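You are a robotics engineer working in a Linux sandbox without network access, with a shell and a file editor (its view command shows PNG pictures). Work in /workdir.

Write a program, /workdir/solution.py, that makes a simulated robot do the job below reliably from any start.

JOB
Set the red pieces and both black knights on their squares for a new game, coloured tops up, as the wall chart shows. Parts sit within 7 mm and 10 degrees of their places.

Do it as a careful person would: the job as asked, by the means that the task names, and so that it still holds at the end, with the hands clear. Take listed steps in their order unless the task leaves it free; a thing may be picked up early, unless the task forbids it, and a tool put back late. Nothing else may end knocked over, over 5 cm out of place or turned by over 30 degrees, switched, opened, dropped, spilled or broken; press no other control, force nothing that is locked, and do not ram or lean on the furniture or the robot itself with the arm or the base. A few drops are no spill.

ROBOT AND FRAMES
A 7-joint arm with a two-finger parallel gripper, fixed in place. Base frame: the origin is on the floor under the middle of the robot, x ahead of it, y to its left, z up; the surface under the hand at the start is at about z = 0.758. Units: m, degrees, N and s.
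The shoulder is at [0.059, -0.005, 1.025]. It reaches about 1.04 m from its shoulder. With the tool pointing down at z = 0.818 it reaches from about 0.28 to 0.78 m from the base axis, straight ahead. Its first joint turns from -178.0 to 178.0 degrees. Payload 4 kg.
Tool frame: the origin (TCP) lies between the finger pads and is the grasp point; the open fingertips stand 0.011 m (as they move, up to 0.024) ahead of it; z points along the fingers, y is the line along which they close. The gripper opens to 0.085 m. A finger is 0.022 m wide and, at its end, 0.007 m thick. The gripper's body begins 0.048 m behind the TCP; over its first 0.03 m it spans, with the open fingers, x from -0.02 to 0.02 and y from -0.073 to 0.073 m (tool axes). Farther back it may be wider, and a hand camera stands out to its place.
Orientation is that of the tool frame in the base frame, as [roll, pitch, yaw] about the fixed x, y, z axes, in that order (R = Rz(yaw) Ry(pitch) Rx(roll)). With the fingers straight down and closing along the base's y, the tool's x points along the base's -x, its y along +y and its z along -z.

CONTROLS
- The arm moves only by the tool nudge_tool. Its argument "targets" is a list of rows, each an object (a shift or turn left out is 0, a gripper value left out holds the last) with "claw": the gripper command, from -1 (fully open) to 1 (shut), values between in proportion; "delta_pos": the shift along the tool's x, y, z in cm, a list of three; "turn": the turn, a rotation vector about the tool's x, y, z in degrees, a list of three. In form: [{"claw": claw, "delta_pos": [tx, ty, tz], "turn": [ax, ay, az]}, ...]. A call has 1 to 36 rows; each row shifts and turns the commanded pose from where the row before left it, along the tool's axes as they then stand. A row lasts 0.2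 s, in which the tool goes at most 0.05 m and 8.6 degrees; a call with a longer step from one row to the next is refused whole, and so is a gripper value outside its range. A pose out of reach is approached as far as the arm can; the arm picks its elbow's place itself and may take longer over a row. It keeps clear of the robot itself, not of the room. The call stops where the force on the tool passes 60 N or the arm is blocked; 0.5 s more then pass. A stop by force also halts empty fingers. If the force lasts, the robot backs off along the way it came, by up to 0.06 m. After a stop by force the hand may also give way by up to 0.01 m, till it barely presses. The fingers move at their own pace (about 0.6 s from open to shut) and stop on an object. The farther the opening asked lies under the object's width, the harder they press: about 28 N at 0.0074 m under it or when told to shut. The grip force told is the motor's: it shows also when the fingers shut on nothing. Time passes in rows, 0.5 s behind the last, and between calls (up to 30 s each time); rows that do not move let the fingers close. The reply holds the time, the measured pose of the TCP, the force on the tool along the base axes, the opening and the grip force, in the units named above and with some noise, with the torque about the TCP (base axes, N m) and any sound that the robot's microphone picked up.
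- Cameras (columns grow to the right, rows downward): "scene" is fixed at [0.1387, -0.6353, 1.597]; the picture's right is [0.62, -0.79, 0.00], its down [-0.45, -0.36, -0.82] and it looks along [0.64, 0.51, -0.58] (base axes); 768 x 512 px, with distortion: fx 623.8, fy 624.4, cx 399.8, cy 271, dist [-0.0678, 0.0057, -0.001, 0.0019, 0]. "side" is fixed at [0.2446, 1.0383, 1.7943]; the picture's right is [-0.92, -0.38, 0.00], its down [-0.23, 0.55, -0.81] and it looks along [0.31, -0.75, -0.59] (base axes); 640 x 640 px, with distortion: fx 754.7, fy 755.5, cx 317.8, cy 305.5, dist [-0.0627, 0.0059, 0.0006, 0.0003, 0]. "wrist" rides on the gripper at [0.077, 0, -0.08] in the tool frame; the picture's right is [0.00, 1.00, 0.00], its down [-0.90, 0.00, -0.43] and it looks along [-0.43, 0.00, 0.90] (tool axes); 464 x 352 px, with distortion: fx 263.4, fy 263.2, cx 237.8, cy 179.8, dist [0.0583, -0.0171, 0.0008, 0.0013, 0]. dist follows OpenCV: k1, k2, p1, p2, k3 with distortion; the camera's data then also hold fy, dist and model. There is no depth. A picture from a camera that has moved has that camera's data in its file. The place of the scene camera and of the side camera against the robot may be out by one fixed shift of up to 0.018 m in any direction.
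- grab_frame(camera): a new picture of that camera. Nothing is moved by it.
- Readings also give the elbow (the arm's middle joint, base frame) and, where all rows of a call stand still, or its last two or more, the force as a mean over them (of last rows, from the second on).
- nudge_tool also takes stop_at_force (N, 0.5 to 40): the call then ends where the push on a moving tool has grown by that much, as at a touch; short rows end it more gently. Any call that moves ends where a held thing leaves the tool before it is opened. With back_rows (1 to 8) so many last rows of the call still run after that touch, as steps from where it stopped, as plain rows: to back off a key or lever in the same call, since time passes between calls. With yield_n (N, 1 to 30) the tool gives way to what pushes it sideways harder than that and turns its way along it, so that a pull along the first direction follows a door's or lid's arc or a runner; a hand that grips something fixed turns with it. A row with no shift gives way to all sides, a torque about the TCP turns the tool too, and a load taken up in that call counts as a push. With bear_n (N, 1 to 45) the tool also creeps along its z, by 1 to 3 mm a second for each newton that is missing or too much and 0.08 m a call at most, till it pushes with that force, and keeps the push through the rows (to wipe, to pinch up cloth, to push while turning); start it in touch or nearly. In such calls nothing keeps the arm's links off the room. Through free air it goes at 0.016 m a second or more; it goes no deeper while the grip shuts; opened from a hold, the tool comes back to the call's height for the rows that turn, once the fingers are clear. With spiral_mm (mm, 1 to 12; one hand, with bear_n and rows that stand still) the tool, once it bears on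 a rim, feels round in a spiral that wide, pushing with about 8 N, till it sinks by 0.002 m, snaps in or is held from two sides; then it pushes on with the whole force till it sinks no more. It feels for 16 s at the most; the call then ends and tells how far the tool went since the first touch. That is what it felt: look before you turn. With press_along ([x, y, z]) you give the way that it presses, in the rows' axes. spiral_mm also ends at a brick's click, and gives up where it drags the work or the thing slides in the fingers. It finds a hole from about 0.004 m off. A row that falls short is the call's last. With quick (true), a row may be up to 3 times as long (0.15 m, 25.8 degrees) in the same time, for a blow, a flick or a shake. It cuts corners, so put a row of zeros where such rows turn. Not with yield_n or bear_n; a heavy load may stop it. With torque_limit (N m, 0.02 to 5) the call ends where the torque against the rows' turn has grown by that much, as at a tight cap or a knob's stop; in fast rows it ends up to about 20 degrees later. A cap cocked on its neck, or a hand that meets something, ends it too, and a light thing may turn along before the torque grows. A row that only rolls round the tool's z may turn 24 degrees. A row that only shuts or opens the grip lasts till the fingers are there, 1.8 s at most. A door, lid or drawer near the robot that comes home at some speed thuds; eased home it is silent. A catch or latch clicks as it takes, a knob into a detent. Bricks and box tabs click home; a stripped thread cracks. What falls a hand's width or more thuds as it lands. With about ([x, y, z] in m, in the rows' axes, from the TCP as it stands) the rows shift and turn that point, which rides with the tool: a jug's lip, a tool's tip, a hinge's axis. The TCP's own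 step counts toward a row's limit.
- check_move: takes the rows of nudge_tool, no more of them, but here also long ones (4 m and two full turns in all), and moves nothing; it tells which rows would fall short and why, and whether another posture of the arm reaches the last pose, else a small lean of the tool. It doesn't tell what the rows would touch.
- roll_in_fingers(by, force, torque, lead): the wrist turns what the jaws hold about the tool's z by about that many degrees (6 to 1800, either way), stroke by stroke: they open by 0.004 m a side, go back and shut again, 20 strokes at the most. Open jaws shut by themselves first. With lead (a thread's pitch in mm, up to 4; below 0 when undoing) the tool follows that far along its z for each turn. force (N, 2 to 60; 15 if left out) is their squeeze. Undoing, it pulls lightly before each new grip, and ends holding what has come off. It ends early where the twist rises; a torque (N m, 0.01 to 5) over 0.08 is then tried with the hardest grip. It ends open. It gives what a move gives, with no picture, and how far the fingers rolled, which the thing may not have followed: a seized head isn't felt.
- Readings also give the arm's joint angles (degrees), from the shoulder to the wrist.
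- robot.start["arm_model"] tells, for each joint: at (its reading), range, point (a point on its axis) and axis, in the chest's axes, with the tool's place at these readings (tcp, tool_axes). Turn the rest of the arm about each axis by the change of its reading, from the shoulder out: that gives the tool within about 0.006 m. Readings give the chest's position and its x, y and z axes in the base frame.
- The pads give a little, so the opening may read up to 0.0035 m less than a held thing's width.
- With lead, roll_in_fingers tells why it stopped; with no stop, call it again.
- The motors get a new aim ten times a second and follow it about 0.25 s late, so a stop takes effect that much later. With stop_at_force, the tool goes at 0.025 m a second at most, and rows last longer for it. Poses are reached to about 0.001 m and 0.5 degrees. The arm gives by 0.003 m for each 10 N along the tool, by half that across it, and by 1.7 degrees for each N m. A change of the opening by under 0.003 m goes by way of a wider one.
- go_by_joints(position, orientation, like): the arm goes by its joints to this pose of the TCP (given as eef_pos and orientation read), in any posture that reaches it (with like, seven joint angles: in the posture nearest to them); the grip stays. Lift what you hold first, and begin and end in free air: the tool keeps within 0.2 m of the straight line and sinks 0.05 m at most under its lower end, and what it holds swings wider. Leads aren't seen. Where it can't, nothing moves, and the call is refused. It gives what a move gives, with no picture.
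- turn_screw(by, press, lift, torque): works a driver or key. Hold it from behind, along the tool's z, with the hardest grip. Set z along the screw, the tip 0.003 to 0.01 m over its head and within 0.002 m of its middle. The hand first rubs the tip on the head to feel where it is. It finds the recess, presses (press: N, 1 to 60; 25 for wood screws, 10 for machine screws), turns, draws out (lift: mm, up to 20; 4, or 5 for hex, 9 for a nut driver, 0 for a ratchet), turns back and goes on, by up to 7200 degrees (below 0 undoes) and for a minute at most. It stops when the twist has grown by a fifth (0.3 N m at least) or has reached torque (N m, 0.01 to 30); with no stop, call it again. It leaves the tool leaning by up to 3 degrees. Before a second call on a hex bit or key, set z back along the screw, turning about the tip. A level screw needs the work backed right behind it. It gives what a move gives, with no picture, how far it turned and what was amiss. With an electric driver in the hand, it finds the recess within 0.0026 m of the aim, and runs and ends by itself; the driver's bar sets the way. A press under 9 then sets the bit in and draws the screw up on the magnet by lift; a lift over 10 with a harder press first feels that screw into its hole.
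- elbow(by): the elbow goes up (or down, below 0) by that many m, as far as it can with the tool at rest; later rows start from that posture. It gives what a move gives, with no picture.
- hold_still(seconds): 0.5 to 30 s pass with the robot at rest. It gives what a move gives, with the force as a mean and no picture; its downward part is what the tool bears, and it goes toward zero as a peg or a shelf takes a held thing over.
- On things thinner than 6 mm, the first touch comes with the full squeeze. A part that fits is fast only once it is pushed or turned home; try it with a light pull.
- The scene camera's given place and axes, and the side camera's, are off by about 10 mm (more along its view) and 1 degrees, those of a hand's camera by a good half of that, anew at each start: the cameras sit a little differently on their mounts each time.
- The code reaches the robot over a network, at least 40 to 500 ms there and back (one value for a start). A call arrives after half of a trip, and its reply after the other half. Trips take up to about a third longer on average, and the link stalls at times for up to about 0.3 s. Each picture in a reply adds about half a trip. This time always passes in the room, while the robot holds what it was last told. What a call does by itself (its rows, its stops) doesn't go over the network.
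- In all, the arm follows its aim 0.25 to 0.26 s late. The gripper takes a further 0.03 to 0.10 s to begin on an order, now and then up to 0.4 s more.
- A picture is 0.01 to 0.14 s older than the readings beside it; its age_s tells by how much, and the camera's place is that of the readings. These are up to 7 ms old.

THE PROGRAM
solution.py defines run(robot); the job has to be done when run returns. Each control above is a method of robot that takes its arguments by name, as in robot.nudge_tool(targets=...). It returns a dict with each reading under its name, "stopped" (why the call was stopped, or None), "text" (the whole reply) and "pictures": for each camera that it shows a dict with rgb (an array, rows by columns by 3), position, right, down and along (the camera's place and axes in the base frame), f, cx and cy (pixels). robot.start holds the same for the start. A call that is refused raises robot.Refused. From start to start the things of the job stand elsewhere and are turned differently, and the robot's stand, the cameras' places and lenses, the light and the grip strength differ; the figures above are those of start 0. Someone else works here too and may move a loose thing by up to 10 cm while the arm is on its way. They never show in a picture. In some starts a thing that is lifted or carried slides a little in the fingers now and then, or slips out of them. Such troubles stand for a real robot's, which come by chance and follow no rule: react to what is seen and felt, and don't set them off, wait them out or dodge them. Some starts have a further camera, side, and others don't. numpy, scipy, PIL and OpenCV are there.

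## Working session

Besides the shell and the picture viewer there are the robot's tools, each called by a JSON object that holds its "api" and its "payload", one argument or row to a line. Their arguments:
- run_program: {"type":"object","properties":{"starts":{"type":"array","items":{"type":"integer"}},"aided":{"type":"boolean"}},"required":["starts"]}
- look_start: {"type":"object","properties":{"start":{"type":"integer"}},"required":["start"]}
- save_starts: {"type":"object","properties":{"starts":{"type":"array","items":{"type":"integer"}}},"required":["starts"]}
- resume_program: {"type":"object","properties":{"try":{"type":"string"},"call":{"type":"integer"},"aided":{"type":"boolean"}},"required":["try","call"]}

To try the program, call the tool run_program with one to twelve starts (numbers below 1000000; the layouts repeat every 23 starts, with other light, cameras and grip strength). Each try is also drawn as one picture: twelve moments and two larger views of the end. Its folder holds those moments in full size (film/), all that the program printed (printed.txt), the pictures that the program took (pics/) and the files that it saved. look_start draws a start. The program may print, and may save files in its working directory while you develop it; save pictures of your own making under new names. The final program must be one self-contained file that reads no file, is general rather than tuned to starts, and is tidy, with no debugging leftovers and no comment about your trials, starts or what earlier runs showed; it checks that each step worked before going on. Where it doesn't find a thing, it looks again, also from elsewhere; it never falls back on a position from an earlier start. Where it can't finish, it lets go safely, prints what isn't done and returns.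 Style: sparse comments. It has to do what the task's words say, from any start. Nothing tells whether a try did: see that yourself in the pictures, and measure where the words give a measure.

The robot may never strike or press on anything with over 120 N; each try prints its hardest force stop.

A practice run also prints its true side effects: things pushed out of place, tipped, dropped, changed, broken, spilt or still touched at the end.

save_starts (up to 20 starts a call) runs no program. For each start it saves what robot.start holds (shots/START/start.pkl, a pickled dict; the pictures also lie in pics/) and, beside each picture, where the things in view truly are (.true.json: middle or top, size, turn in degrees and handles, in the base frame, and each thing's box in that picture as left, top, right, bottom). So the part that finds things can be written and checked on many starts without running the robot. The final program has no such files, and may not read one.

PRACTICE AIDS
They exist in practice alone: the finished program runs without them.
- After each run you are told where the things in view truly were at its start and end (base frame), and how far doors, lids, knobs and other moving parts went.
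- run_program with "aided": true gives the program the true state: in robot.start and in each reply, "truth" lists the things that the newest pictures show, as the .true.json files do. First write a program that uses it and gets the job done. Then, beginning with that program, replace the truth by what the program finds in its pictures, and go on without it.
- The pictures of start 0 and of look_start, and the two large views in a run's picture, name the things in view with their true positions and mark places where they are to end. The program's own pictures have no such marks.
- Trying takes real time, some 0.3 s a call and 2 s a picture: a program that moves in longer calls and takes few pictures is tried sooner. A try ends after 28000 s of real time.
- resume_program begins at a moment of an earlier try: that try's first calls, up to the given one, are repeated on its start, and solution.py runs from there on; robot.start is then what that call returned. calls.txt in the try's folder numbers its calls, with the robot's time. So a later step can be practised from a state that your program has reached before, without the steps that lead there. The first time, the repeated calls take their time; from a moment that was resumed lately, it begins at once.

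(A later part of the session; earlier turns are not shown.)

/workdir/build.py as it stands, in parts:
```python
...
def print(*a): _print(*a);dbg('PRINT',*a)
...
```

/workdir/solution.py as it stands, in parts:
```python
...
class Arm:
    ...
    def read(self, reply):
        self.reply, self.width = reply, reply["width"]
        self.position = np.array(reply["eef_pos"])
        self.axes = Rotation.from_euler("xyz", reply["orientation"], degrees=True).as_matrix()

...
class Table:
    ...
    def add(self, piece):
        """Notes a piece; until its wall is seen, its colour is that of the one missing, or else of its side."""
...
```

```bash
cd /workdir && cat src/d_plan.py src/e_arm.py
```

```text
@dataclass(eq=False)
class Piece:
    """foot is the middle of the base, known to within doubt.

    A lying piece's yaw is the way its top points; if that top is hidden, it may be either end.
    """

    kind: Kind
    foot: np.ndarray
    yaw: float
    lying: bool = False
    votes: float = 0.0
    seen: int = 0
    doubt: float = np.inf
    top_hidden: bool = False

    @property
    def red(self):
        return self.votes > 0

    @property
    def axis(self):
        return heading(self.yaw) if self.lying else UP

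    @property
    def top(self):
        return self.foot + self.axis * self.kind.height

    @property
    def middle(self):
        return (self.foot + self.top) / 2

    @property
    def ground(self):
        return self.foot[2] - self.lying * self.kind.rest

    def shadow(self):
        """The outline from above, and its height."""
        if self.lying:
            side = heading(self.yaw + 90 * DEG) * self.kind.girth / 2
            outline = np.array([self.foot - side, self.foot + side, self.top + side, self.top - side])
            return outline[:, :2], self.ground + self.kind.span(self.kind.faces[0])[0]
        return self.foot[:2] + self.kind.corners @ turn(UP * self.yaw)[:2, :2].T, self.top[2]

    def gap_to(self, point):
        return segment_distance(point, self.foot, self.top) - self.kind.rest


class Pose(namedtuple("Pose", "position yaw lean")):
    """The fingers close level; the camera's side of the hand, which they lean towards, faces yaw."""

    @property
    def axes(self):
        cy, sy, cl, sl = np.cos(self.yaw), np.sin(self.yaw), np.cos(self.lean), np.sin(self.lean)
        return np.array([[cy * cl, sy, cy * sl], [sy * cl, -cy, sy * sl], [sl, 0, -cl]])

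    def shifted(self, by):
        return Pose(self.position + by, self.yaw, self.lean)

    def strain(self):
        """Grows as the arm nears its full stretch, its wrist's limits or a straight wrist."""
        pointing = self.axes[:, 2]
        arm = self.position - HAND * pointing - SHOULDER
        length, twist = np.linalg.norm(arm), self.yaw - bearing(arm)
        if not 0.3 < length < 0.727 or abs(twist) > 125 * DEG:
            return np.inf
        dip = np.arccos((length ** 2 + FOREARM ** 2 - UPPER_ARM ** 2) / (2 * length * FOREARM))
        slope = np.arcsin(arm[2] / length) - dip
        along, under = (heading(bearing(arm)) * np.cos(a) + UP * np.sin(a) for a in (slope, slope - 90 * DEG))
        bend = np.arcsin(under @ pointing) / DEG
        if bend < 8 or along @ pointing < np.cos(110 * DEG):
            return np.inf
        return max(length - 0.70, 0) / 0.02 + max(22 - bend, 0) / 10 + 0.3 * twist ** 2

    def working_strain(self):
        return max(self.strain(), self.shifted(UP * 0.06).strain())


def pose_at(tips, yaw, lean):
    return Pose(tips - TIP * (heading(yaw) * np.sin(lean) - UP * np.cos(lean)), wrap(yaw), lean)


def line(start, end, step):
    count = int(max(np.linalg.norm(end.position - start.position) / step,
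                    np.hypot(end.yaw - start.yaw, end.lean - start.lean) / (7 * DEG))) + 1
    return [Pose(*(a + (b - a) * k / count for a, b in zip(start, end))) for k in range(1, count + 1)]


def out_of_reach(corners):
    """How many poses on a route the arm can't take."""
    return sum(pose.strain() == np.inf for a, b in zip(corners, corners[1:]) for pose in line(a, b, 0.04))


class Relief:
    """A map of heights, with every thing widened by a margin; shadows cover each other, the known floor first."""

    CELL, UNKNOWN_HEIGHT = 0.0005, 0.05

    def __init__(self, shadows, margin):
        known, floor = shadows[0]
        self.corner = known.min(0) - 0.002
        self.size = np.ceil((known.max(0) + 0.002 - self.corner) / self.CELL).astype(int)
        heights = np.full(self.size[::-1], floor + self.UNKNOWN_HEIGHT, np.float32)
        for outline, z in shadows:
            cells = np.round((outline - self.corner) / self.CELL * 16).astype(np.int32)
            cv2.fillConvexPoly(heights, cells, float(z), shift=4)
        size = 2 * round(margin / self.CELL) + 1
        self.heights = cv2.dilate(heights, cv2.getStructuringElement(cv2.MORPH_ELLIPSE, (size, size)))

    def at(self, points):
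        cells = np.clip(np.round((points[..., :2] - self.corner) / self.CELL).astype(int), 0, self.size - 1)
        return self.heights[cells[..., 1], cells[..., 0]]

    def lift(self, points):
        """How far a set of points has to rise to be clear."""
        return (self.at(points) - points[..., 2]).max(-1) + 0.0015

    def admits_hand(self, pose, opening):
        return self.lift(pose.position + hand_points(opening) @ pose.axes.T) <= 0

    def admits_piece(self, piece):
        outline = piece.shadow()[0]
        shares = np.linspace(0, 1, 4)[:, None, None]
        return self.at(outline + shares * (np.roll(outline, 1, 0) - outline)).max() < piece.ground + 0.003


def box_points(half_width, sides, ends, step):
    """Points on the front and the flanks of a box in the hand's axes; ends count back from the tips."""
    x, y, back = (np.linspace(a, b, max(round((b - a) / step), 1) + 1)
                  for a, b in ((-half_width, half_width), sides, ends))
    points = np.stack(np.meshgrid(x, y, TIP - back), -1).reshape(-1, 3)
    return points[(abs(points[:, 0]) > half_width - 1e-6) | (points[:, 2] > TIP - ends[0] - 1e-6)]


FINGER = np.concatenate([box_points(FINGER_HALF, (0, 0.0073), (0, 0.04), 0.0037),
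                         box_points(0.0075, (0.0108, 0.0145), (0.006, 0.042), 0.0037),
                         box_points(0.015, (0, 0.032), (0.04, 0.066), 0.01),
                         box_points(0.02, (0, 0.056), (0.066, 0.125), 0.014)])
BODY = np.concatenate([box_points(0.024, (-0.018, 0.018), (0.085, 0.135), 0.016) + [0.085, 0, 0],
                       box_points(0.055, (-0.045, 0.045), (0.125, 0.28), 0.018)])


def hand_points(opening):
    finger = FINGER + [0, opening / 2, 0]
    return np.concatenate([finger, finger * [1, -1, 1], BODY])


Goal = namedtuple("Goal", "piece cost")
Grip = namedtuple("Grip", "pick place goal width gap release_gap cost")

LEANS = np.arange(0, 36, 5) * DEG
SHIFTS = np.arange(-0.006, 0.0061, 0.002)
DEPTHS = np.array([0.020, 0.017, 0.014, 0.012, 0.010, 0.008, 0.0065, 0.005])
DEPTH_COSTS = np.array([0, 0.3, 0.8, 1.4, 2.2, 3.5, 5, 8])
MARGINS = np.array([0.005, 0.0035, 0.0025, 0.0015])
MARGIN_COSTS = np.array([0, 0.6, 1.8, 5])
PICK_GAPS = np.array([0.005, 0.004, 0.003, 0.002])
RELEASE_GAPS = np.array([0.003, 0.0025, 0.002, 0.002])


def grip_pose(piece, direction, lean, shift, depth):
    """The fingers close along direction (in the piece's axes), shifted along their width."""
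    yaw = piece.yaw + direction - 90 * DEG
    middle = piece.kind.span(direction)[1] * heading(yaw + 90 * DEG)
    return pose_at(piece.top + middle + shift * (heading(yaw) + UP * np.tan(lean)) - UP * depth, yaw, lean)


def rate_grips(goals, directions, reliefs, gaps, placing):
    """The cost of every grip by lean, shift and depth, and the goal, direction and margin that give it."""
    shape = (len(LEANS), len(SHIFTS), len(DEPTHS))
    best, choice = np.full(shape, np.inf), np.zeros(shape + (3,), int)
    hands = [hand_points(goals[0].piece.kind.span(directions[0])[0] + 2 * gap) for gap in gaps]
    for g, goal in enumerate(goals):
        margins = [m for m, relief in enumerate(reliefs) if not placing or relief.admits_piece(goal.piece)]
        for (d, direction), (i, lean) in product(enumerate(directions), enumerate(LEANS)):
            pose = grip_pose(goal.piece, direction, lean, 0, 0)
            strain = pose.working_strain()
            along = SHIFTS[:, None, None] * (heading(pose.yaw) + UP * np.tan(lean))
            for m in margins:
                cost = goal.cost + strain + MARGIN_COSTS[m]
                if cost < best[i].max():
                    deepest = -reliefs[m].lift(pose.position + hands[m] @ pose.axes.T + along)
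                    better = (deepest[:, None] >= DEPTHS) & (cost < best[i])
                    best[i][better], choice[i][better] = cost, (g, d, m)
    return best, choice


def plan_grip(piece, goals, shadows):
    """The best grip that both takes a standing piece and sets it on one of the goals; None if there is none."""
    kind, reliefs = piece.kind, [Relief(shadows, margin) for margin in MARGINS]
    lean, shift, depth = np.meshgrid(LEANS, SHIFTS, DEPTHS, indexing="ij")
    held = np.minimum(depth, (FINGER_HALF + shift / np.cos(lean)) / np.maximum(np.sin(lean), 1e-3))
    own = np.interp(-held, -DEPTHS, DEPTH_COSTS) + (abs(lean - 12 * DEG) / (22 * DEG)) ** 2 + (shift / 0.005) ** 2
    grips = []
    for first in np.unique(np.round(np.r_[kind.faces, kind.faces + np.pi] / DEG) % round(kind.symmetry / DEG)):
        directions = np.arange(first * DEG, 2 * np.pi - 1e-6, kind.symmetry)
        width = kind.span(directions[0])[0]
        pick, picks = rate_grips([Goal(piece, 0)], directions, reliefs, PICK_GAPS, False)
        if pick.min() == np.inf:
            continue
        place, places = rate_grips(goals, directions, reliefs, RELEASE_GAPS, True)
        total = pick + place + own + (width - 2 * kind.rest) / 0.003
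        at = np.unravel_index(total.argmin(), total.shape)
        if total[at] < np.inf:
            (_, d0, m0), (g, d1, m1), how = picks[at], places[at], (lean[at], shift[at], depth[at])
            goal = goals[g].piece
            grips.append(Grip(grip_pose(piece, directions[d0], *how), grip_pose(goal, directions[d1], *how),
                              goal, width, PICK_GAPS[m0], RELEASE_GAPS[m1], total[at]))
    return min(grips, key=lambda grip: grip.cost, default=None)


def goals_near(kind, foot, yaw):
    """The place itself, and slightly shifted or turned stand-ins for where room is short."""
    shifts = [(0, 0), (0.0015, 0), (-0.0015, 0), (0, 0.002), (0, -0.002)]
    turns = [0] if kind is PAWN else [0, 3 * DEG, -3 * DEG]
    return [Goal(Piece(kind, foot + [x, y, 0], yaw + by), 1.0 * bool(x or y) + 1.2 * bool(by))
            for (x, y), by in product(shifts, turns)]


class Raising:
    """Plans how to stand a fallen piece up on a free spot, by turning the hand a right angle about its jaws.

    Where no such turn is in reach or the top is hidden, the piece is first laid on a free spot.
    """

    # The hand's yaw from the way the top points, its lean, and the tips' shift along their width.
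    TURNING = [(0, lean * DEG, 0) for lean in (-25, -30, -35)] + [(np.pi, lean * DEG, 0) for lean in (55, 60, 65)]
    CARRYING = list(product(np.arange(4) * 90 * DEG, np.array([0, 15, 30]) * DEG, (0, -0.006, 0.006)))
    YAWS = np.arange(-180, 180, 20) * DEG

    def __init__(self, kind, spots, shadows):
        self.kind, self.spots = kind, spots
        self.reliefs = [Relief(shadows, margin) for margin in MARGINS]
        self.landings = {hold: self.landing(hold) for hold in self.TURNING}

    def straddle(self, piece, hold):
        """The pose and the width of a hold with the tips just over the ground."""
        turned, lean, shift = hold
        tips = piece.top - 0.017 * piece.axis if hold in self.TURNING else piece.middle
        tips = np.r_[tips[:2], piece.ground + 0.0025 + FINGER_HALF * abs(np.sin(lean))]
        width = self.kind.height if abs(np.sin(turned)) > 0.5 else self.kind.girth
        return pose_at(tips + shift * heading(piece.yaw + turned), piece.yaw + turned, lean), width

    def rate(self, pose, width):
        """A pose's cost and the gap that each finger can keep there."""
        strain = pose.working_strain()
        for relief, gap, cost in zip(self.reliefs, (0.007, 0.005, 0.004, 0.003), MARGIN_COSTS):
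            if strain < np.inf and relief.admits_hand(pose, width + 2 * gap):
                return strain + cost, gap
        return np.inf, 0.0

    def landing(self, hold):
        """The cost, gap, pose and goal of the best way to set down what was taken with a turning hold."""
        lying = Piece(self.kind, np.zeros(3), 0.0, True)
        pick, width = self.straddle(lying, hold)
        foot = -pick.position @ pick.axes
        options = []
        for spot, yaw in product(self.spots, self.YAWS):
            place = Pose(spot, yaw, pick.lean + np.cos(hold[0]) * 90 * DEG)
            place = place.shifted(-place.axes @ foot)
            cost, gap = self.rate(place, width)
            remoteness = max(np.hypot(*spot[:2]) - 0.76, 0) / 0.04
            options.append((cost + remoteness, gap, place, Piece(self.kind, spot, yaw)))
        return min(options, key=lambda option: option[0])

    def turning(self, piece):
        grips = []
        for hold, (landing_cost, release_gap, place, goal) in self.landings.items():
            pick, width = self.straddle(piece, hold)
            cost, gap = self.rate(pick, width)
            grips.append(Grip(pick, place, goal, width, gap, release_gap, cost + landing_cost))
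        return min(grips, key=lambda grip: grip.cost)

    def carrying(self, piece):
        goals = [Piece(self.kind, spot + UP * self.kind.rest - heading(yaw) * self.kind.height / 2, yaw, True)
                 for spot, yaw in product(self.spots, self.YAWS)]
        board = max(spot[2] for spot in self.spots)
        goals = [Goal(goal, self.turning(goal).cost + (goal.ground < board - 0.005))
                 for goal in goals if self.reliefs[0].admits_piece(goal)]
        goals = sorted(goals, key=lambda goal: goal.cost)[:30]
        for hold in self.CARRYING:
            pick, width = self.straddle(piece, hold)
            cost, gap = self.rate(pick, width)
            cost += abs(hold[2]) / 0.003 + (width > self.kind.girth)
            for goal in goals if cost < np.inf else ():
                place = self.straddle(goal.piece, hold)[0]
                place_cost, release_gap = self.rate(place, width)
                yield Grip(pick, place, goal.piece, width, gap, release_gap, cost + place_cost + goal.cost)

    def plan(self, piece):
        grip = self.turning(piece)
        if piece.top_hidden:
            grip = grip._replace(cost=np.inf)
        if grip.cost > 6:
            grip = min([grip._replace(cost=grip.cost - 4), *self.carrying(piece)], key=lambda grip: grip.cost)
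        return grip if grip.cost < np.inf else None


class Mishap(Exception):
    """A step didn't go as planned."""


class Arm:
    def __init__(self, robot):
        self.robot, self.opening = robot, FULL_OPENING
        self.read(robot.start)
        self.adopt_reading()

    def read(self, reply):
        self.reply, self.width = reply, reply["width"]
        self.position = np.array(reply["eef_pos"])
        self.axes = Rotation.from_euler("xyz", reply["orientation"], degrees=True).as_matrix()

    def adopt_reading(self):
        lean = np.arctan2(self.axes[2, 0], -self.axes[2, 2])
        self.pose = Pose(self.position, np.arctan2(self.axes[0, 1], -self.axes[1, 1]), lean)
        self.command = self.position, self.axes

    def is_wound(self):
        _, _, swivel, _, roll, bend, _ = self.reply["joint angles"]
        return abs(swivel) > 70 or abs(roll) > 90 or bend < 5

    def unwind(self):
        """Takes up the posture with the camera on the far side, where the wrist can turn both ways."""
        for side in (0.0, 0.15, -0.15):
            pose = Pose(np.array([0.5, side, 1.0]), 0.0, 10 * DEG)
            angles = Rotation.from_matrix(pose.axes).as_euler("xyz", degrees=True)
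            try:
                self.read(self.robot.go_by_joints(position=pose.position.tolist(), orientation=angles.tolist(),
                                                  like=[0, 15, 0, 98, 0, 57, 0]))
            except self.robot.Refused:
                continue
            self.adopt_reading()
            if np.linalg.norm(self.position - pose.position) < 0.02:
                return
        raise Mishap("the arm didn't reach its working posture")

    def follow(self, poses, **options):
        """One row for each pose; returns why the robot stopped, if it did."""
        for first in range(0, len(poses), 36):
            (position, axes), rows = self.command, []
            for pose in poses[first:first + 36]:
                rotation = Rotation.from_matrix(axes.T @ pose.axes).as_rotvec(degrees=True)
                rows.append({"claw": float(np.clip(1 - 2 * self.opening / FULL_OPENING, -1, 1)),
                             "delta_pos": (100 * (pose.position - position) @ axes).round(4).tolist(),
                             "turn": rotation.round(4).tolist()})
                position, axes = pose.position, pose.axes
            try:
                self.read(self.robot.nudge_tool(targets=rows, **options))
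            except self.robot.Refused as refusal:
                self.adopt_reading()
                raise Mishap(f"a move was refused: {refusal}")
            miss, twist = self.position - position, Rotation.from_matrix(axes.T @ self.axes).as_rotvec()
            dbg("   rows", len(rows), "miss", miss * 1000, twist / DEG, "w", self.width, "j", self.reply["joint angles"], self.reply["stopped"] or "", [self.reply[k] for k in self.reply if "reach" in k or "sound" in k or "hear" in k] or "")  #DBG
            if self.reply["stopped"] or np.linalg.norm(miss) > 0.008 or np.linalg.norm(twist) > 3 * DEG:
                self.adopt_reading()
                return self.reply["stopped"] or "the arm fell short"
            # The hand ends a little off the commanded pose, so a reading corrects that only in part.
            trust = 0.3 if np.linalg.norm(miss) < 0.0025 else 0.8
            self.pose, self.command = pose, (position + trust * miss, axes @ turn(0.3 * twist))
        return None

    def move(self, *legs):
        """Goes through (pose, step per row) legs, resting at each corner and at the end."""
        poses = [self.pose]
        for pose, step in legs:
            poses += line(poses[-1], pose, step) + [pose]
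        stop = self.follow(poses[1:] + poses[-1:])
        if stop:
            raise Mishap(stop)

    def settle(self, within):
        """Corrects the pose just reached until it is that near to the one asked for."""
        for _ in range(3):
            if np.linalg.norm(self.position - self.pose.position) < within:
                return
            self.command = (self.command[0] + self.position) / 2, self.command[1]
            self.move((self.pose, 0.005))

    def rest(self, rows=2):
        self.follow([self.pose] * rows)

    def set_opening(self, opening):
        self.opening = opening
        self.rest(4)

    def descend(self, pose, feel=0.0):
        """Goes down to a pose, and by feel beyond it, until it meets something; tells whether it did."""
        near = pose.shifted(UP * (0.007 if feel else 0.004))
        poses = line(self.pose, near, 0.005) if self.pose.position[2] > near.position[2] else [self.pose]
        poses += line(poses[-1], pose.shifted(-UP * feel), 0.0011 if feel else 0.0021)
        stop = self.follow(poses + poses[-1:], stop_at_force=3.5)
        if stop and "force" not in stop:
            raise Mishap(stop)
        return bool(stop)
```

```bash
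cd /workdir && cat dev_hide.py; echo ------; cat dev_hide2.py; echo -----; cat summ.py; echo ----; cat t13.py; ls runs
```

```text
def topple(job,kind,red,spot,yaw,lean=45):
    t=job.table;arm=job.arm
    piece=[p for p in t.pieces if p.kind is kind and (p.votes>0)==red and not t.on_board(p.foot)][0]
    job.confirm(piece)
    g=plan_grip(piece,[Goal(Piece(kind,t.board.square(4,5),0.0),0)],t.shadows(piece))
    job.pick(piece,g)
    foot=(piece.foot-g.pick.position)@g.pick.axes
    ps=[]
    for y in range(-120,121,10):
        for sg in (-1,1):
            p=Pose(spot,y*DEG,g.pick.lean+sg*lean*DEG);p=p.shifted(UP*0.014-p.axes@foot)
            ps.append((p.working_strain()+abs(wrap((y-yaw+90*(1+sg))*DEG))*2,p))
    p=min(ps,key=lambda a:a[0])[1];dbg('topple',p)
    job.travel(p.shifted(UP*0.07));arm.move((p,0.01))
    arm.set_opening(0.04);job.held=None;arm.rest(8);job.rise()
def hide(job,kind,top,yaw):
    t=job.table
    spot=[s for s in t.free_spots(np.array([0.66,t.board.origin[1],0.777])) if t.on_board(s)][0]
    topple(job,kind,True,spot,90,40)
    t.lost_at={kind:np.r_[spot[:2],t.floor]};job.given_up=t.missing()-Counter([(kind,True)]);job.search()
    ps=[p for p in t.pieces if p.lying]
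    if not ps: dbg('PROBE not lying');return
    piece=ps[0];job.confirm(piece)
    R=Raising(kind,[spot],t.shadows(piece));goal=Piece(kind,np.r_[top[:2],t.floor+kind.rest]-heading(yaw)*kind.height,yaw,True);gs=[]
    for hold in R.CARRYING:
        pick,w=R.straddle(piece,hold);c,g=R.rate(pick,w);place=R.straddle(goal,hold)[0];c2,g2=R.rate(place,w)
        gs.append(Grip(pick,place,goal,w,g,g2,c+c2))
    g=min(gs,key=lambda g:g.cost);dbg('PROBE',g.cost)
    if g.cost==np.inf: return
    job.pick(piece,g);job.travel(job.hover(g.place));job.arm.descend(g.place,feel=0.008);job.arm.rest()
    job.arm.set_opening(g.width+2*g.release_gap);job.held=None;job.rise();_hid.append((kind,goal))
_sv=Job.survey;_once=[];_hid=[]
def _survey(self,spots):
    _sv(self,spots)
    if not _once:
        _once.append(1);b=self.table.board
        for kind,top,yaw in ((PAWN,np.array([0.842,b.origin[1]-0.165]),20*DEG),(ROOK,b.point(-0.1255,-0.05),b.yaw+0.05),(BISHOP,b.point(-0.1255,0.06),b.yaw-0.05)):
            try: hide(self,kind,top,yaw)
            except Mishap as m: dbg('PROBE',m);self.recover()
        self.table.lost_at={k:np.r_[g.middle[:2]+[0.03,-0.04],self.table.floor] for k,g in _hid};self.given_up=Counter()
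        dbg('PROBE done',[(k.name,g.middle*1000) for k,g in _hid])
Job.survey=_survey
------

def topple(job,kind,red,spot,yaw,lean=45):
    t=job.table;arm=job.arm
    piece=[p for p in t.pieces if p.kind is kind and (p.votes>0)==red and not t.on_board(p.foot)][0]
    job.confirm(piece)
    g=plan_grip(piece,[Goal(Piece(kind,t.board.square(4,5),0.0),0)],t.shadows(piece))
    job.pick(piece,g)
    foot=(piece.foot-g.pick.position)@g.pick.axes
    ps=[]
    for y in range(-120,121,10):
        for sg in (-1,1):
            p=Pose(spot,y*DEG,g.pick.lean+sg*lean*DEG);p=p.shifted(UP*0.014-p.axes@foot)
            ps.append((p.working_strain()+abs(wrap((y-yaw+90*(1+sg))*DEG))*2,p))
    p=min(ps,key=lambda a:a[0])[1];dbg('topple',p)
    job.travel(p.shifted(UP*0.07));arm.move((p,0.01))
    arm.set_opening(0.04);job.held=None;arm.rest(8);job.rise()
def hide(job,kind,top,yaw):
    t=job.table
    spot=[s for s in t.free_spots(np.array([0.66,t.board.origin[1],0.777])) if t.on_board(s)][0]
    topple(job,kind,True,spot,90,40)
    t.lost_at={kind:np.r_[spot[:2],t.floor]};job.given_up=t.missing()-Counter([(kind,True)]);job.search()
    ps=[p for p in t.pieces if p.lying and p.kind is kind]
    if not ps: dbg('PROBE not lying');return
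    piece=ps[0];job.confirm(piece)
    R=Raising(kind,[spot],t.shadows(piece));goal=Piece(kind,np.r_[top[:2],t.floor+kind.rest]-heading(yaw)*kind.height,yaw,True);gs=[]
    for hold in R.CARRYING:
        pick,w=R.straddle(piece,hold);c,g=R.rate(pick,w);place=R.straddle(goal,hold)[0];c2,g2=R.rate(place,w)
        gs.append(Grip(pick,place,goal,w,g,g2,c+c2))
    g=min(gs,key=lambda g:g.cost);dbg('PROBE',g.cost)
    if g.cost==np.inf: return
    job.pick(piece,g);job.travel(job.hover(g.place));job.arm.descend(g.place,feel=0.008);job.arm.rest()
    job.arm.set_opening(g.width+2*g.release_gap);job.held=None;job.rise();_hid.append((kind,goal))
_sv=Job.survey;_once=[];_hid=[]
def _survey(self,spots):
    _sv(self,spots)
    if not _once:
        _once.append(1);b=self.table.board
        for kind,top,yaw in ((QUEEN,np.array([0.845,b.origin[1]-0.16]),5*DEG),(KNIGHT,b.point(-0.1255,-0.06),b.yaw+0.1),(PAWN,b.point(-0.1255,0.06),b.yaw-0.05)):
            try: hide(self,kind,top,yaw)
            except Mishap as m: dbg('PROBE',m);self.recover()
        self.table.lost_at={k:np.r_[g.middle[:2]+[0.03,-0.04],self.table.floor] for k,g in _hid};self.given_up=Counter()
        dbg('PROBE done',[(k.name,g.middle*1000) for k,g in _hid])
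Job.survey=_survey
-----
import sys,re,numpy as np
for d in sys.argv[1:]:
    print('#####',d);out=''
    L=open(d+'/dbg.txt').read().split('\n');pic=0
    for l in L:
        l=re.sub(r'\s+',' ',l).strip().replace('[ ','[').replace(' ]',']').replace(' 0.]',']')
        if l.startswith('pic'): pic=l.split()[1]
        elif l.startswith('=='): out+='\n'+l.split()[1]+f'@{int(pic)+1}'
        elif l.startswith('plan'): m=re.search(r'score (\S+) depth (\S+) lean (\S+) yaw (\S+)',l);out+=f' s{m[1]} d{float(m[2])*1000:.0f} l{m[3]} {m[4]}'
        elif l.startswith('down'): out+=' D'+l[5:]
        elif l.startswith('touch'): out+=' dz'+l[9:]
        elif l.startswith('after'): out+=' A'+l[6:].replace(' True','')
        elif l.startswith(('PRINT','gone','calib','!')): out+=' <'+l[:170]+'>'
    print(out)
    J=np.array([eval(re.search(r' j (\[.*?\])',l).group(1)) for l in L if ' j [' in l]);print(J.min(0),J.max(0))
----
import sys,lg,cv2,numpy as np,json
from solution import *
ims=[]
for d in sys.argv[1:]:
    L=lg.load(d);B=Board(*L['board'])
    u,v=np.meshgrid(np.arange(0.13,-0.13,-0.0005),np.arange(0.135,0.05,-0.0005),indexing='ij')
    P=B.point(u,v)+UP*0.04;out=np.zeros(u.shape+(3,),np.uint8)
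    for k,m in ((-4,u>0),(-3,u<=0)):
        V=View(L['pics'][k][0],L['mount']);out[m]=V.colours(V.project(P))[m]
    out=out[:,:,::-1].copy()
    for f in (1,6):
        c=B.square(f,1);q=(np.c_[KNIGHT.corners,np.zeros(5)]@B.axes.T+c-B.origin)@B.axes
        cv2.polylines(out,[np.round(np.c_[0.135-q[:,1],0.13-q[:,0]]/0.0005*16).astype(np.int32)],True,(255,255,255),1,cv2.LINE_AA,4)
    ims.append(out)
cv2.imwrite('v/a.png',np.hstack(ims))
003_start0
004_start0
005_start18
005_start2
005_start21
005_start22
005_start37
005_start9
006_start0
007_start0
008_start0
008_start1
008_start3
009_start0
009_start1
009_start2
009_start4
010_start3
011_start3
012_start3
013_start3
014_start5
014_start6
014_start7
014_start8
015_start3
016_start3
017_start10
017_start11
017_start12
017_start13
017_start14
017_start15
017_start16
017_start17
018_start101
018_start19
018_start20
018_start202
018_start303
018_start404
018_start505
018_start606
018_start707
018_start808
019_start909
020_start909
021_start5
021_start7
022_start16
022_start7
023_start16
023_start17
```

View /workdir/start0/pics/000_scene.png

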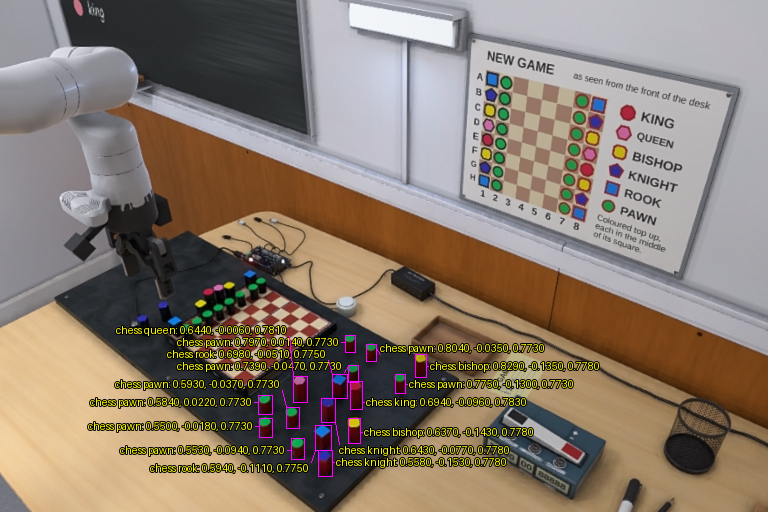

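```bash
cd /workdir && python3 build.py dev_hide2.py && python3 -c "import ast;ast.parse(open('solution.py').read())"
```

```text
(no output)
```

{"api": "run_program", "payload": {
  "starts": [17,7]
}}

```text
start 17: the program ran to its end; ended at 112 s after 67 calls; force stops 0; side effects: none; picture: runs/024_start17/film.png
truly, at the start (base frame, m): chess pawn middle [0.709, -0.093, 0.773], turned 150.0 degrees; chess pawn middle [0.669, -0.05, 0.773], turned -52.0 degrees; chess pawn middle [0.75, -0.004, 0.773], turned -171.0 degrees; chess pawn middle [0.62, 0.003, 0.773], turned 77.0 degrees; chess pawn middle [0.767, -0.046, 0.773], turned 83.0 degrees; chess pawn middle [0.556, -0.022, 0.773], turned 48.0 degrees; chess pawn middle [0.658, 0.009, 0.773], turned 59.0 degrees; chess pawn middle [0.698, -0.012, 0.773], turned -2.0 degrees; chess rook middle [0.802, 0.015, 0.775], turned -119.0 degrees; chess knight middle [0.668, -0.16, 0.778], turned 112.0 degrees; chess bishop middle [0.724, -0.049, 0.778], turned -35.0 degrees; chess queen middle [0.811, -0.057, 0.781], turned 112.0 degrees; chess king middle [0.536, -0.071, 0.783], turned -100.0 degrees; chess bishop middle [0.63, -0.05, 0.778], turned -165.0 degrees; chess knight middle [0.653, -0.118, 0.778], turned -83.0 degrees; chess rook middle [0.58, -0.101, 0.775], turned 171.0 degrees
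truly, at the end (base frame, m): chess pawn middle [0.709, -0.093, 0.773], turned 150.0 degrees; chess pawn middle [0.669, -0.05, 0.773], turned -52.0 degrees; chess pawn middle [0.75, -0.004, 0.773], turned -171.0 degrees; chess pawn middle [0.62, 0.003, 0.773], turned 77.0 degrees; chess pawn middle [0.767, -0.046, 0.773], turned 83.0 degrees; chess pawn middle [0.556, -0.022, 0.773], turned 48.0 degrees; chess pawn middle [0.658, 0.009, 0.773], turned 59.0 degrees; chess pawn middle [0.698, -0.012, 0.773], turned -2.0 degrees; chess rook middle [0.802, 0.015, 0.775], turned -119.0 degrees; chess knight middle [0.668, -0.16, 0.778], turned 112.0 degrees; chess bishop middle [0.724, -0.049, 0.778], turned -35.0 degrees; chess queen middle [0.674, 0.203, 0.787], turned 2.0 degrees; chess king middle [0.536, -0.071, 0.783], turned -100.0 degrees; chess bishop middle [0.63, -0.05, 0.778], turned -165.0 degrees; chess knight middle [0.653, -0.118, 0.778], turned -83.0 degrees; chess rook middle [0.58, -0.101, 0.775], turned 171.0 degrees
Stopping: 'NoneType' object has no attribute 'width'
Not done: knight on B1, knight on G1, rook on A8, pawn on A7, knight on B8, pawn on B7, bishop on C8, pawn on C7, pawn on D7, queen on D8, pawn on E7, king on E8, bishop on F8, pawn on F7, knight on G8, pawn on G7, rook on H8, pawn on H7

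start 7: the program ran to its end; ended at 1274 s after 690 calls; force stops 0; side effects: none; picture: runs/024_start7/film.png
truly, at the start (base frame, m): chess pawn middle [0.665, -0.16, 0.773], turned 132.0 degrees; chess pawn middle [0.528, -0.06, 0.773], turned 16.0 degrees; chess pawn middle [0.748, -0.077, 0.773], turned 38.0 degrees; chess pawn middle [0.752, -0.129, 0.773], turned -4.0 degrees; chess pawn middle [0.536, -0.004, 0.773], turned 13.0 degrees; chess pawn middle [0.818, -0.05, 0.773], turned -13.0 degrees; chess pawn middle [0.7, -0.114, 0.773], turned 38.0 degrees; chess pawn middle [0.703, -0.034, 0.773], turned -18.0 degrees; chess rook middle [0.733, 0.013, 0.775], turned -66.0 degrees; chess knight middle [0.646, -0.04, 0.778], turned 104.0 degrees; chess bishop middle [0.601, -0.152, 0.778], turned 57.0 degrees; chess queen middle [0.657, 0.004, 0.781], turned 171.0 degrees; chess king middle [0.592, -0.013, 0.783], turned -142.0 degrees; chess bishop middle [0.532, -0.103, 0.778], turned -146.0 degrees; chess knight middle [0.787, -0.011, 0.778], turned -60.0 degrees; chess rook middle [0.593, -0.067, 0.775], turned -143.0 degrees
truly, at the end (base frame, m): chess pawn middle [0.657, 0.128, 0.793], turned 105.0 degrees; chess pawn middle [0.602, 0.13, 0.793], turned -14.0 degrees; chess pawn middle [0.714, 0.127, 0.793], turned 53.0 degrees; chess pawn middle [0.742, 0.128, 0.793], turned -41.0 degrees; chess pawn middle [0.629, 0.128, 0.793], turned -32.0 degrees; chess pawn middle [0.798, 0.128, 0.793], turned -118.0 degrees; chess pawn middle [0.687, 0.127, 0.793], turned 61.0 degrees; chess pawn middle [0.769, 0.128, 0.793], turned -70.0 degrees; chess rook middle [0.797, 0.1, 0.795], turned -90.0 degrees; chess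 knight middle [0.63, 0.1, 0.798], turned -162.0 degrees; chess bishop middle [0.742, 0.099, 0.798], turned 90.0 degrees; chess queen middle [0.714, 0.1, 0.801], turned -91.0 degrees; chess king middle [0.685, 0.1, 0.803], turned -135.0 degrees; chess bishop middle [0.66, 0.101, 0.798], turned -91.0 degrees; chess knight middle [0.771, 0.1, 0.798], turned -18.0 degrees; chess rook middle [0.602, 0.099, 0.795], turned -180.0 degrees
A7: the pawn is no longer where it was
All pieces stand on their squares.
```

```bash
cd /workdir && grep -v "^   rows\|^   pic" runs/024_start17/dbg.txt | cut -c1-200 | tail -30; echo ======; grep -v "^   rows\|^   pic" runs/024_start7/dbg.txt | grep -v "^search" | cut -c1-180 | head -90; grep -c "^search" runs/024_start7/dbg.txt
```

```text
search [817.3 183.7 758. ] [('queen', True, 1)]
search [779.9 286.5 758. ] [('queen', True, 1)]
fallen queen [671.1 201.9 786.2] 88 1.02
PROBE inf
PRINT Stopping: 'NoneType' object has no attribute 'width'
Traceback (most recent call last):
  File "solution.py", line 1363, in run
    job.work()
    ~~~~~~~~^^
  File "solution.py", line 1336, in work
    self.attempt("survey", self.survey, SURVEY)
    ~~~~~~~~~~~~^^^^^^^^^^^^^^^^^^^^^^^^^^^^^^^
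  File "solution.py", line 1314, in attempt
    step(*arguments)
    ~~~~^^^^^^^^^^^^
  File "solution.py", line 1432, in _survey
    try: hide(self,kind,top,yaw)
         ~~~~^^^^^^^^^^^^^^^^^^^
  File "solution.py", line 1413, in hide
    topple(job,kind,True,spot,90,40)
    ~~~~~~^^^^^^^^^^^^^^^^^^^^^^^^^^
  File "solution.py", line 1400, in topple
    job.pick(piece,g)
    ~~~~~~~~^^^^^^^^^
  File "solution.py", line 1167, in pick
    arm.opening = grip.width + 2 * grip.gap
                  ^^^^^^^^^^
AttributeError: 'NoneType' object has no attribute 'width'

PRINT Not done: knight on B1, knight on G1, rook on A8, pawn on A7, knight on B8, pawn on B7, bishop on C8, pawn on C7, pawn on D7, queen on D8, pawn on E7, king on E8, bishop on F8, pawn on F7, knigh
======
calibration [-0.4 -5.   4. ] [-0.4  0.3  0.1] [700.1 199.3 776.9] -0.05 [21, 21, 21, 15, 20, 21, 18]
survey 32 []
  hover shift [0.4 0.1 0. ] 0.2 True
  gripped 0.018 of 0.0184 33.0
topple Pose(position=([0.7, 0.2, 0.8]), yaw=1.7453292519943295, lean=(-0.5235987755982988))
fallen queen [658.9 210.7 786.1] 102 1.13
PROBE 0.6940502292665788
  gripped 0.0213 of 0.0212 43.6
  hover shift [ 0.3 -0.2  0. ] 0.7 True
  gripped 0.0195 of 0.0197 33.4
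topple Pose(position=([0.7, 0.2, 0.8]), yaw=1.7453292519943295, lean=(-0.5235987755982988))
fallen knight [633.4 204.9 785.7] 125 1.04
PROBE 1.0533113276955424
  gripped 0.0207 of 0.0207 43.0
  hover shift [0.7 0.1 0. ] -0.7 True
  gripped 0.0184 of 0.0184 35.9
topple Pose(position=([0.7, 0.2, 0.8]), yaw=1.5707963267948966, lean=(-0.5235987755982988))
fallen pawn [657.6 204.  786.1] 92 1.01
PROBE 0.5525373976821049
  gripped 0.0183 of 0.0184 31.8
PROBE done [('queen', ([822.1,  37.3, 767.1])), ('knight', ([554.7, 137.4, 766.7])), ('pawn', ([559.9, 260.1, 767.1]))]
fallen queen [823.3  37.1 767.1] 4 1.11
fallen body knight [554.8 136.3 766.7] 6 1.15
fallen body pawn [561.8 259.7 767.1] -2 1.15
== raise queen 522.6
  plan [799.9  34.3 767.1] score 1.4 depth 0.004 lean 15 yaw 6>-40 gaps 0.007 0.007 goal [584.5 198.4 786.1] -40 True 15
  gripped 0.0209 of 0.0212 42.5
  touch dz 2.7
  after [-0.6 -0.9  0. ] 1.5 True
== raise knight 554.8
  plan [534.9 134.2 766.7] score 1.8 depth 0.006 lean 0 yaw 6>100 gaps 0.007 0.007 goal [661.6 195.3 785.7] 100 True 0
  gripped 0.0207 of 0.0207 43.4
  touch dz 1.1
  after [-0.3 -0.9  0. ] 0.6 True
== raise pawn 584.2
  plan [547.  260.4 767.1] score 3.1 depth 0.004 lean 15 yaw -2>-60 gaps 0.005 0.007 goal [640.2 -27.8 767.1] -60 True 15
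  gripped 0.0181 of 0.0184 37.5
  touch dz -0.9
  after [-1.3  0.1  0. ] 0.6 True
== raise queen 615.6
  plan [585.  198.7 786.1] score 1.0 depth 0.000 lean -35 yaw -40>80 gaps 0.007 0.007 goal [714.1 215.  776.9] 80 False 55
  gripped 0.0209 of 0.0212 42.6
  touch dz 2.6
  after [-0.4 -3.3  0. ] -4.6 True
== raise knight 653.5
  plan [661.1 194.4 785.7] score 1.1 depth -0.000 lean -35 yaw 100>80 gaps 0.007 0.007 goal [686.1 183.5 776.9] 80 False 55
  gripped 0.0205 of 0.0207 42.6
  touch dz 1.7
  after [ 0.4 -1.   0. ] 35.5 True
== raise pawn 685.7
  plan [638.  -28.3 767.1] score 1.1 depth 0.001 lean -30 yaw -58>80 gaps 0.007 0.007 goal [742.1 183.5 776.9] 80 False 60
  gripped 0.0184 of 0.0184 33.5
  touch dz 3.2
  after [-0.6 -1.5  0. ] 1.5 True
== B1 723.4
  plan [721.9 384.  757.9] score 5.8 depth 0.013 lean 20 yaw 16>-18 gaps 0.005 0.002 goal [768.7 299.  776.9] -0 False 20
  hover shift [-0.1  0.1  0. ] 0.1 True
  gripped 0.0197 of 0.0197 32.4
  touch dz 1.7
  down [-0.2  0.8] 1.007 1.0
  after [-0.3  0.8  0. ] -0.2 True
== G1 749.9
  plan [593.  378.3 757.9] score 4.4 depth 0.008 lean 5 yaw 10>18 gaps 0.005 0.003 goal [630.2 299.1 776.9] -0 False 5
  hover shift [0.4 0.3 0. ] -0.4 True
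  gripped 0.0195 of 0.0197 30.9
  touch dz 0.2
  down [-1.  -0.9] 1.016 1.0
  after [-0.9 -0.4  0. ] 0.4 True
== A8 776.7
  plan [733.3  12.4 757.9] score 0.1 depth 0.020 lean 15 yaw 24>-0 gaps 0.005 0.003 goal [798.   99.4 776.9] -0 False 15
  hover shift [0.6 0.2 0. ] 0.2 True
  gripped 0.0188 of 0.019 36.1
  touch dz 1.3
  down [-0.5 -0.5] 0.982 1.0
  after [-0.3 -0.4  0. ] 0.0 True
== A7 801.5
  plan [817.8 -50.7 757.9] score 3.5 depth 0.018 lean 30 yaw 17>-60 gaps 0.005 0.0025 goal [798.1 127.4 776.9] -0 False 30
  hover shift [0. 0. 0.] 0.0 False
PRINT A7: the pawn is no longer where it was
== A7 815.1
  plan [814.5  49.3 757.9] score 3.6 depth 0.021 lean 30 yaw 46>-60 gaps 0.005 0.0025 goal [798.1 127.4 776.9] -0 False 30
  hover shift [0.2 0.  0. ] -7.3 True
  gripped 0.0185 of 0.0184 32.1
  touch dz 1.0
  down [ 0.  -0.2] 1.009 1.0
  after [-0.3  0.   0. ] 4.8 True
== B8 844.4
  plan [786.2 -11.7 757.9] score 0.9 depth 0.020 lean 10 yaw -24>18 gaps 0.005 0.003 goal [770.   99.5 776.9] -0 False 10
  hover shift [0.1 0.1 0. ] -0.5 True
  gripped 0.0196 of 0.0197 31.5
87
```

```bash
cd /workdir && python3 build.py final && wc -l solution.py && grep -n "dbg\|DBG\|open(\|pickle\|truth\|traceback" solution.py; awk 'length>120{print FILENAME": "FNR": "length}' solution.py; python3 -m pyflakes solution.py 2>&1 | head; python3 -m pycodestyle --max-line-length=120 solution.py 2>&1 | head; grep -n "#" solution.py
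python3 - <<'E'
import ast,re,collections
s=open('/workdir/solution.py').read();t=ast.parse(s)
names=set()
for n in ast.walk(t):
    if isinstance(n,(ast.FunctionDef,ast.ClassDef)): names.add(n.name)
    elif isinstance(n,ast.Name) and isinstance(n.ctx,ast.Store): names.add(n.id)
    elif isinstance(n,ast.Attribute) and isinstance(n.ctx,ast.Store): names.add(n.attr)
    elif isinstance(n,ast.alias): names.add(n.asname or n.name)
for n in sorted(names):
    if len(re.findall(r'\b'+re.escape(n)+r'\b',s))<2: print('unused',n)
for f in ast.walk(t):
    if isinstance(f,ast.FunctionDef):
        st={n.id for n in ast.walk(f) if isinstance(n,ast.Name) and isinstance(n.ctx,ast.Store)}|{a.arg for a in f.args.args}
        ld={n.id for n in ast.walk(f) if isinstance(n,ast.Name) and isinstance(n.ctx,ast.Load)}
        if st-ld-{'_','self'}: print(f.name,st-ld)
print(re.findall(r'[^\n]\n(?:class|def|@data)[^\n]*',s)[:10]); print(len(re.findall(r'\n\n\n\n',s)), re.findall(r'[^\n]\n\n(?:class|def|@data)[^\n]*',s))
E
ls shots | head -50
```

```text
1354 solution.py
python3.13: No module named pyflakes
python3.13: No module named pycodestyle
35:# Aims on the board, with the hand's yaw and lean in degrees; unlike leans tell the camera's depth from the board's.
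40:# Where to view a fallen piece from: degrees from the way its top points, and how far ahead of that top.
56:        # When it lies on a face: the axis's height, the width, and the corners downward and sideways from the axis.
259:        # An upright top is brighter than its rim, and its colour is purer than that of what lies behind it.
625:    # The hand's yaw from the way the top points, its lean, and the tips' shift along their width.
756:            # The hand ends a little off the commanded pose, so a reading corrects that only in part.
1009:    # Seeing
1109:    # Moving
1247:    # Deciding
unused run
[')\nclass Piece:', ')\nclass Slot:']
0 ['3\n\nclass Kind:']
0
1
10
11
12
13
14
15
16
17
18
19
2
20
21
22
3
4
5
6
7
8
9
```

```bash
cd /workdir && python3 - <<'E'
s=open('src/b_kinds.py').read()
if not s.startswith('\n\n'): open('src/b_kinds.py','w').write('\n'+s)
import cv2,glob,numpy as np
ims=[]
for k in range(23):
    f=sorted(glob.glob(f'shots/{k}/pics/*scene*.png'))[0]
    im=cv2.imread(f); ims.append(cv2.resize(im,(384,256),interpolation=cv2.INTER_AREA))
ims.append(np.zeros_like(ims[0]))
cv2.imwrite('v/a.png',np.vstack([np.hstack(ims[i:i+4]) for i in range(0,24,4)]))
E
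python3 build.py final; sed -n 36,50p solution.py
```

```text
CALIBRATION_VIEWS = ((0.03, -0.05, 0, 20), (0.0, -0.05, 60, 0), (0.0, -0.05, 75, 40), (-0.04, -0.05, 0, -5),
                     (0.0, -0.06, -50, 0), (-0.02, -0.06, -60, 35), (0.0, -0.14, 0, 15))
BOARD_SURVEY = ((0.08, 0.04), (-0.07, 0.04), (-0.07, -0.06), (0.08, -0.06))
SURVEY = ((0.07, 0.22), (-0.09, 0.22), (-0.07, 0.0), (0.08, 0.0), (0.08, -0.27), (-0.1, -0.27))
# Where to view a fallen piece from: degrees from the way its top points, and how far ahead of that top.
FALLEN_VIEWS = ((0, 0.11), (0, 0.075), (25, 0.11), (-25, 0.11), (50, 0.11), (-50, 0.11))
ROUNDS = 3


class Kind:
    """A prism with a coloured top; its faces are given as they point on the chart."""

    def __init__(self, name, height, faces, apothems, symmetry, hue, saturation):
        self.name, self.height, self.symmetry = name, height, symmetry * DEG
        self.hue, self.saturation = hue, saturation
```

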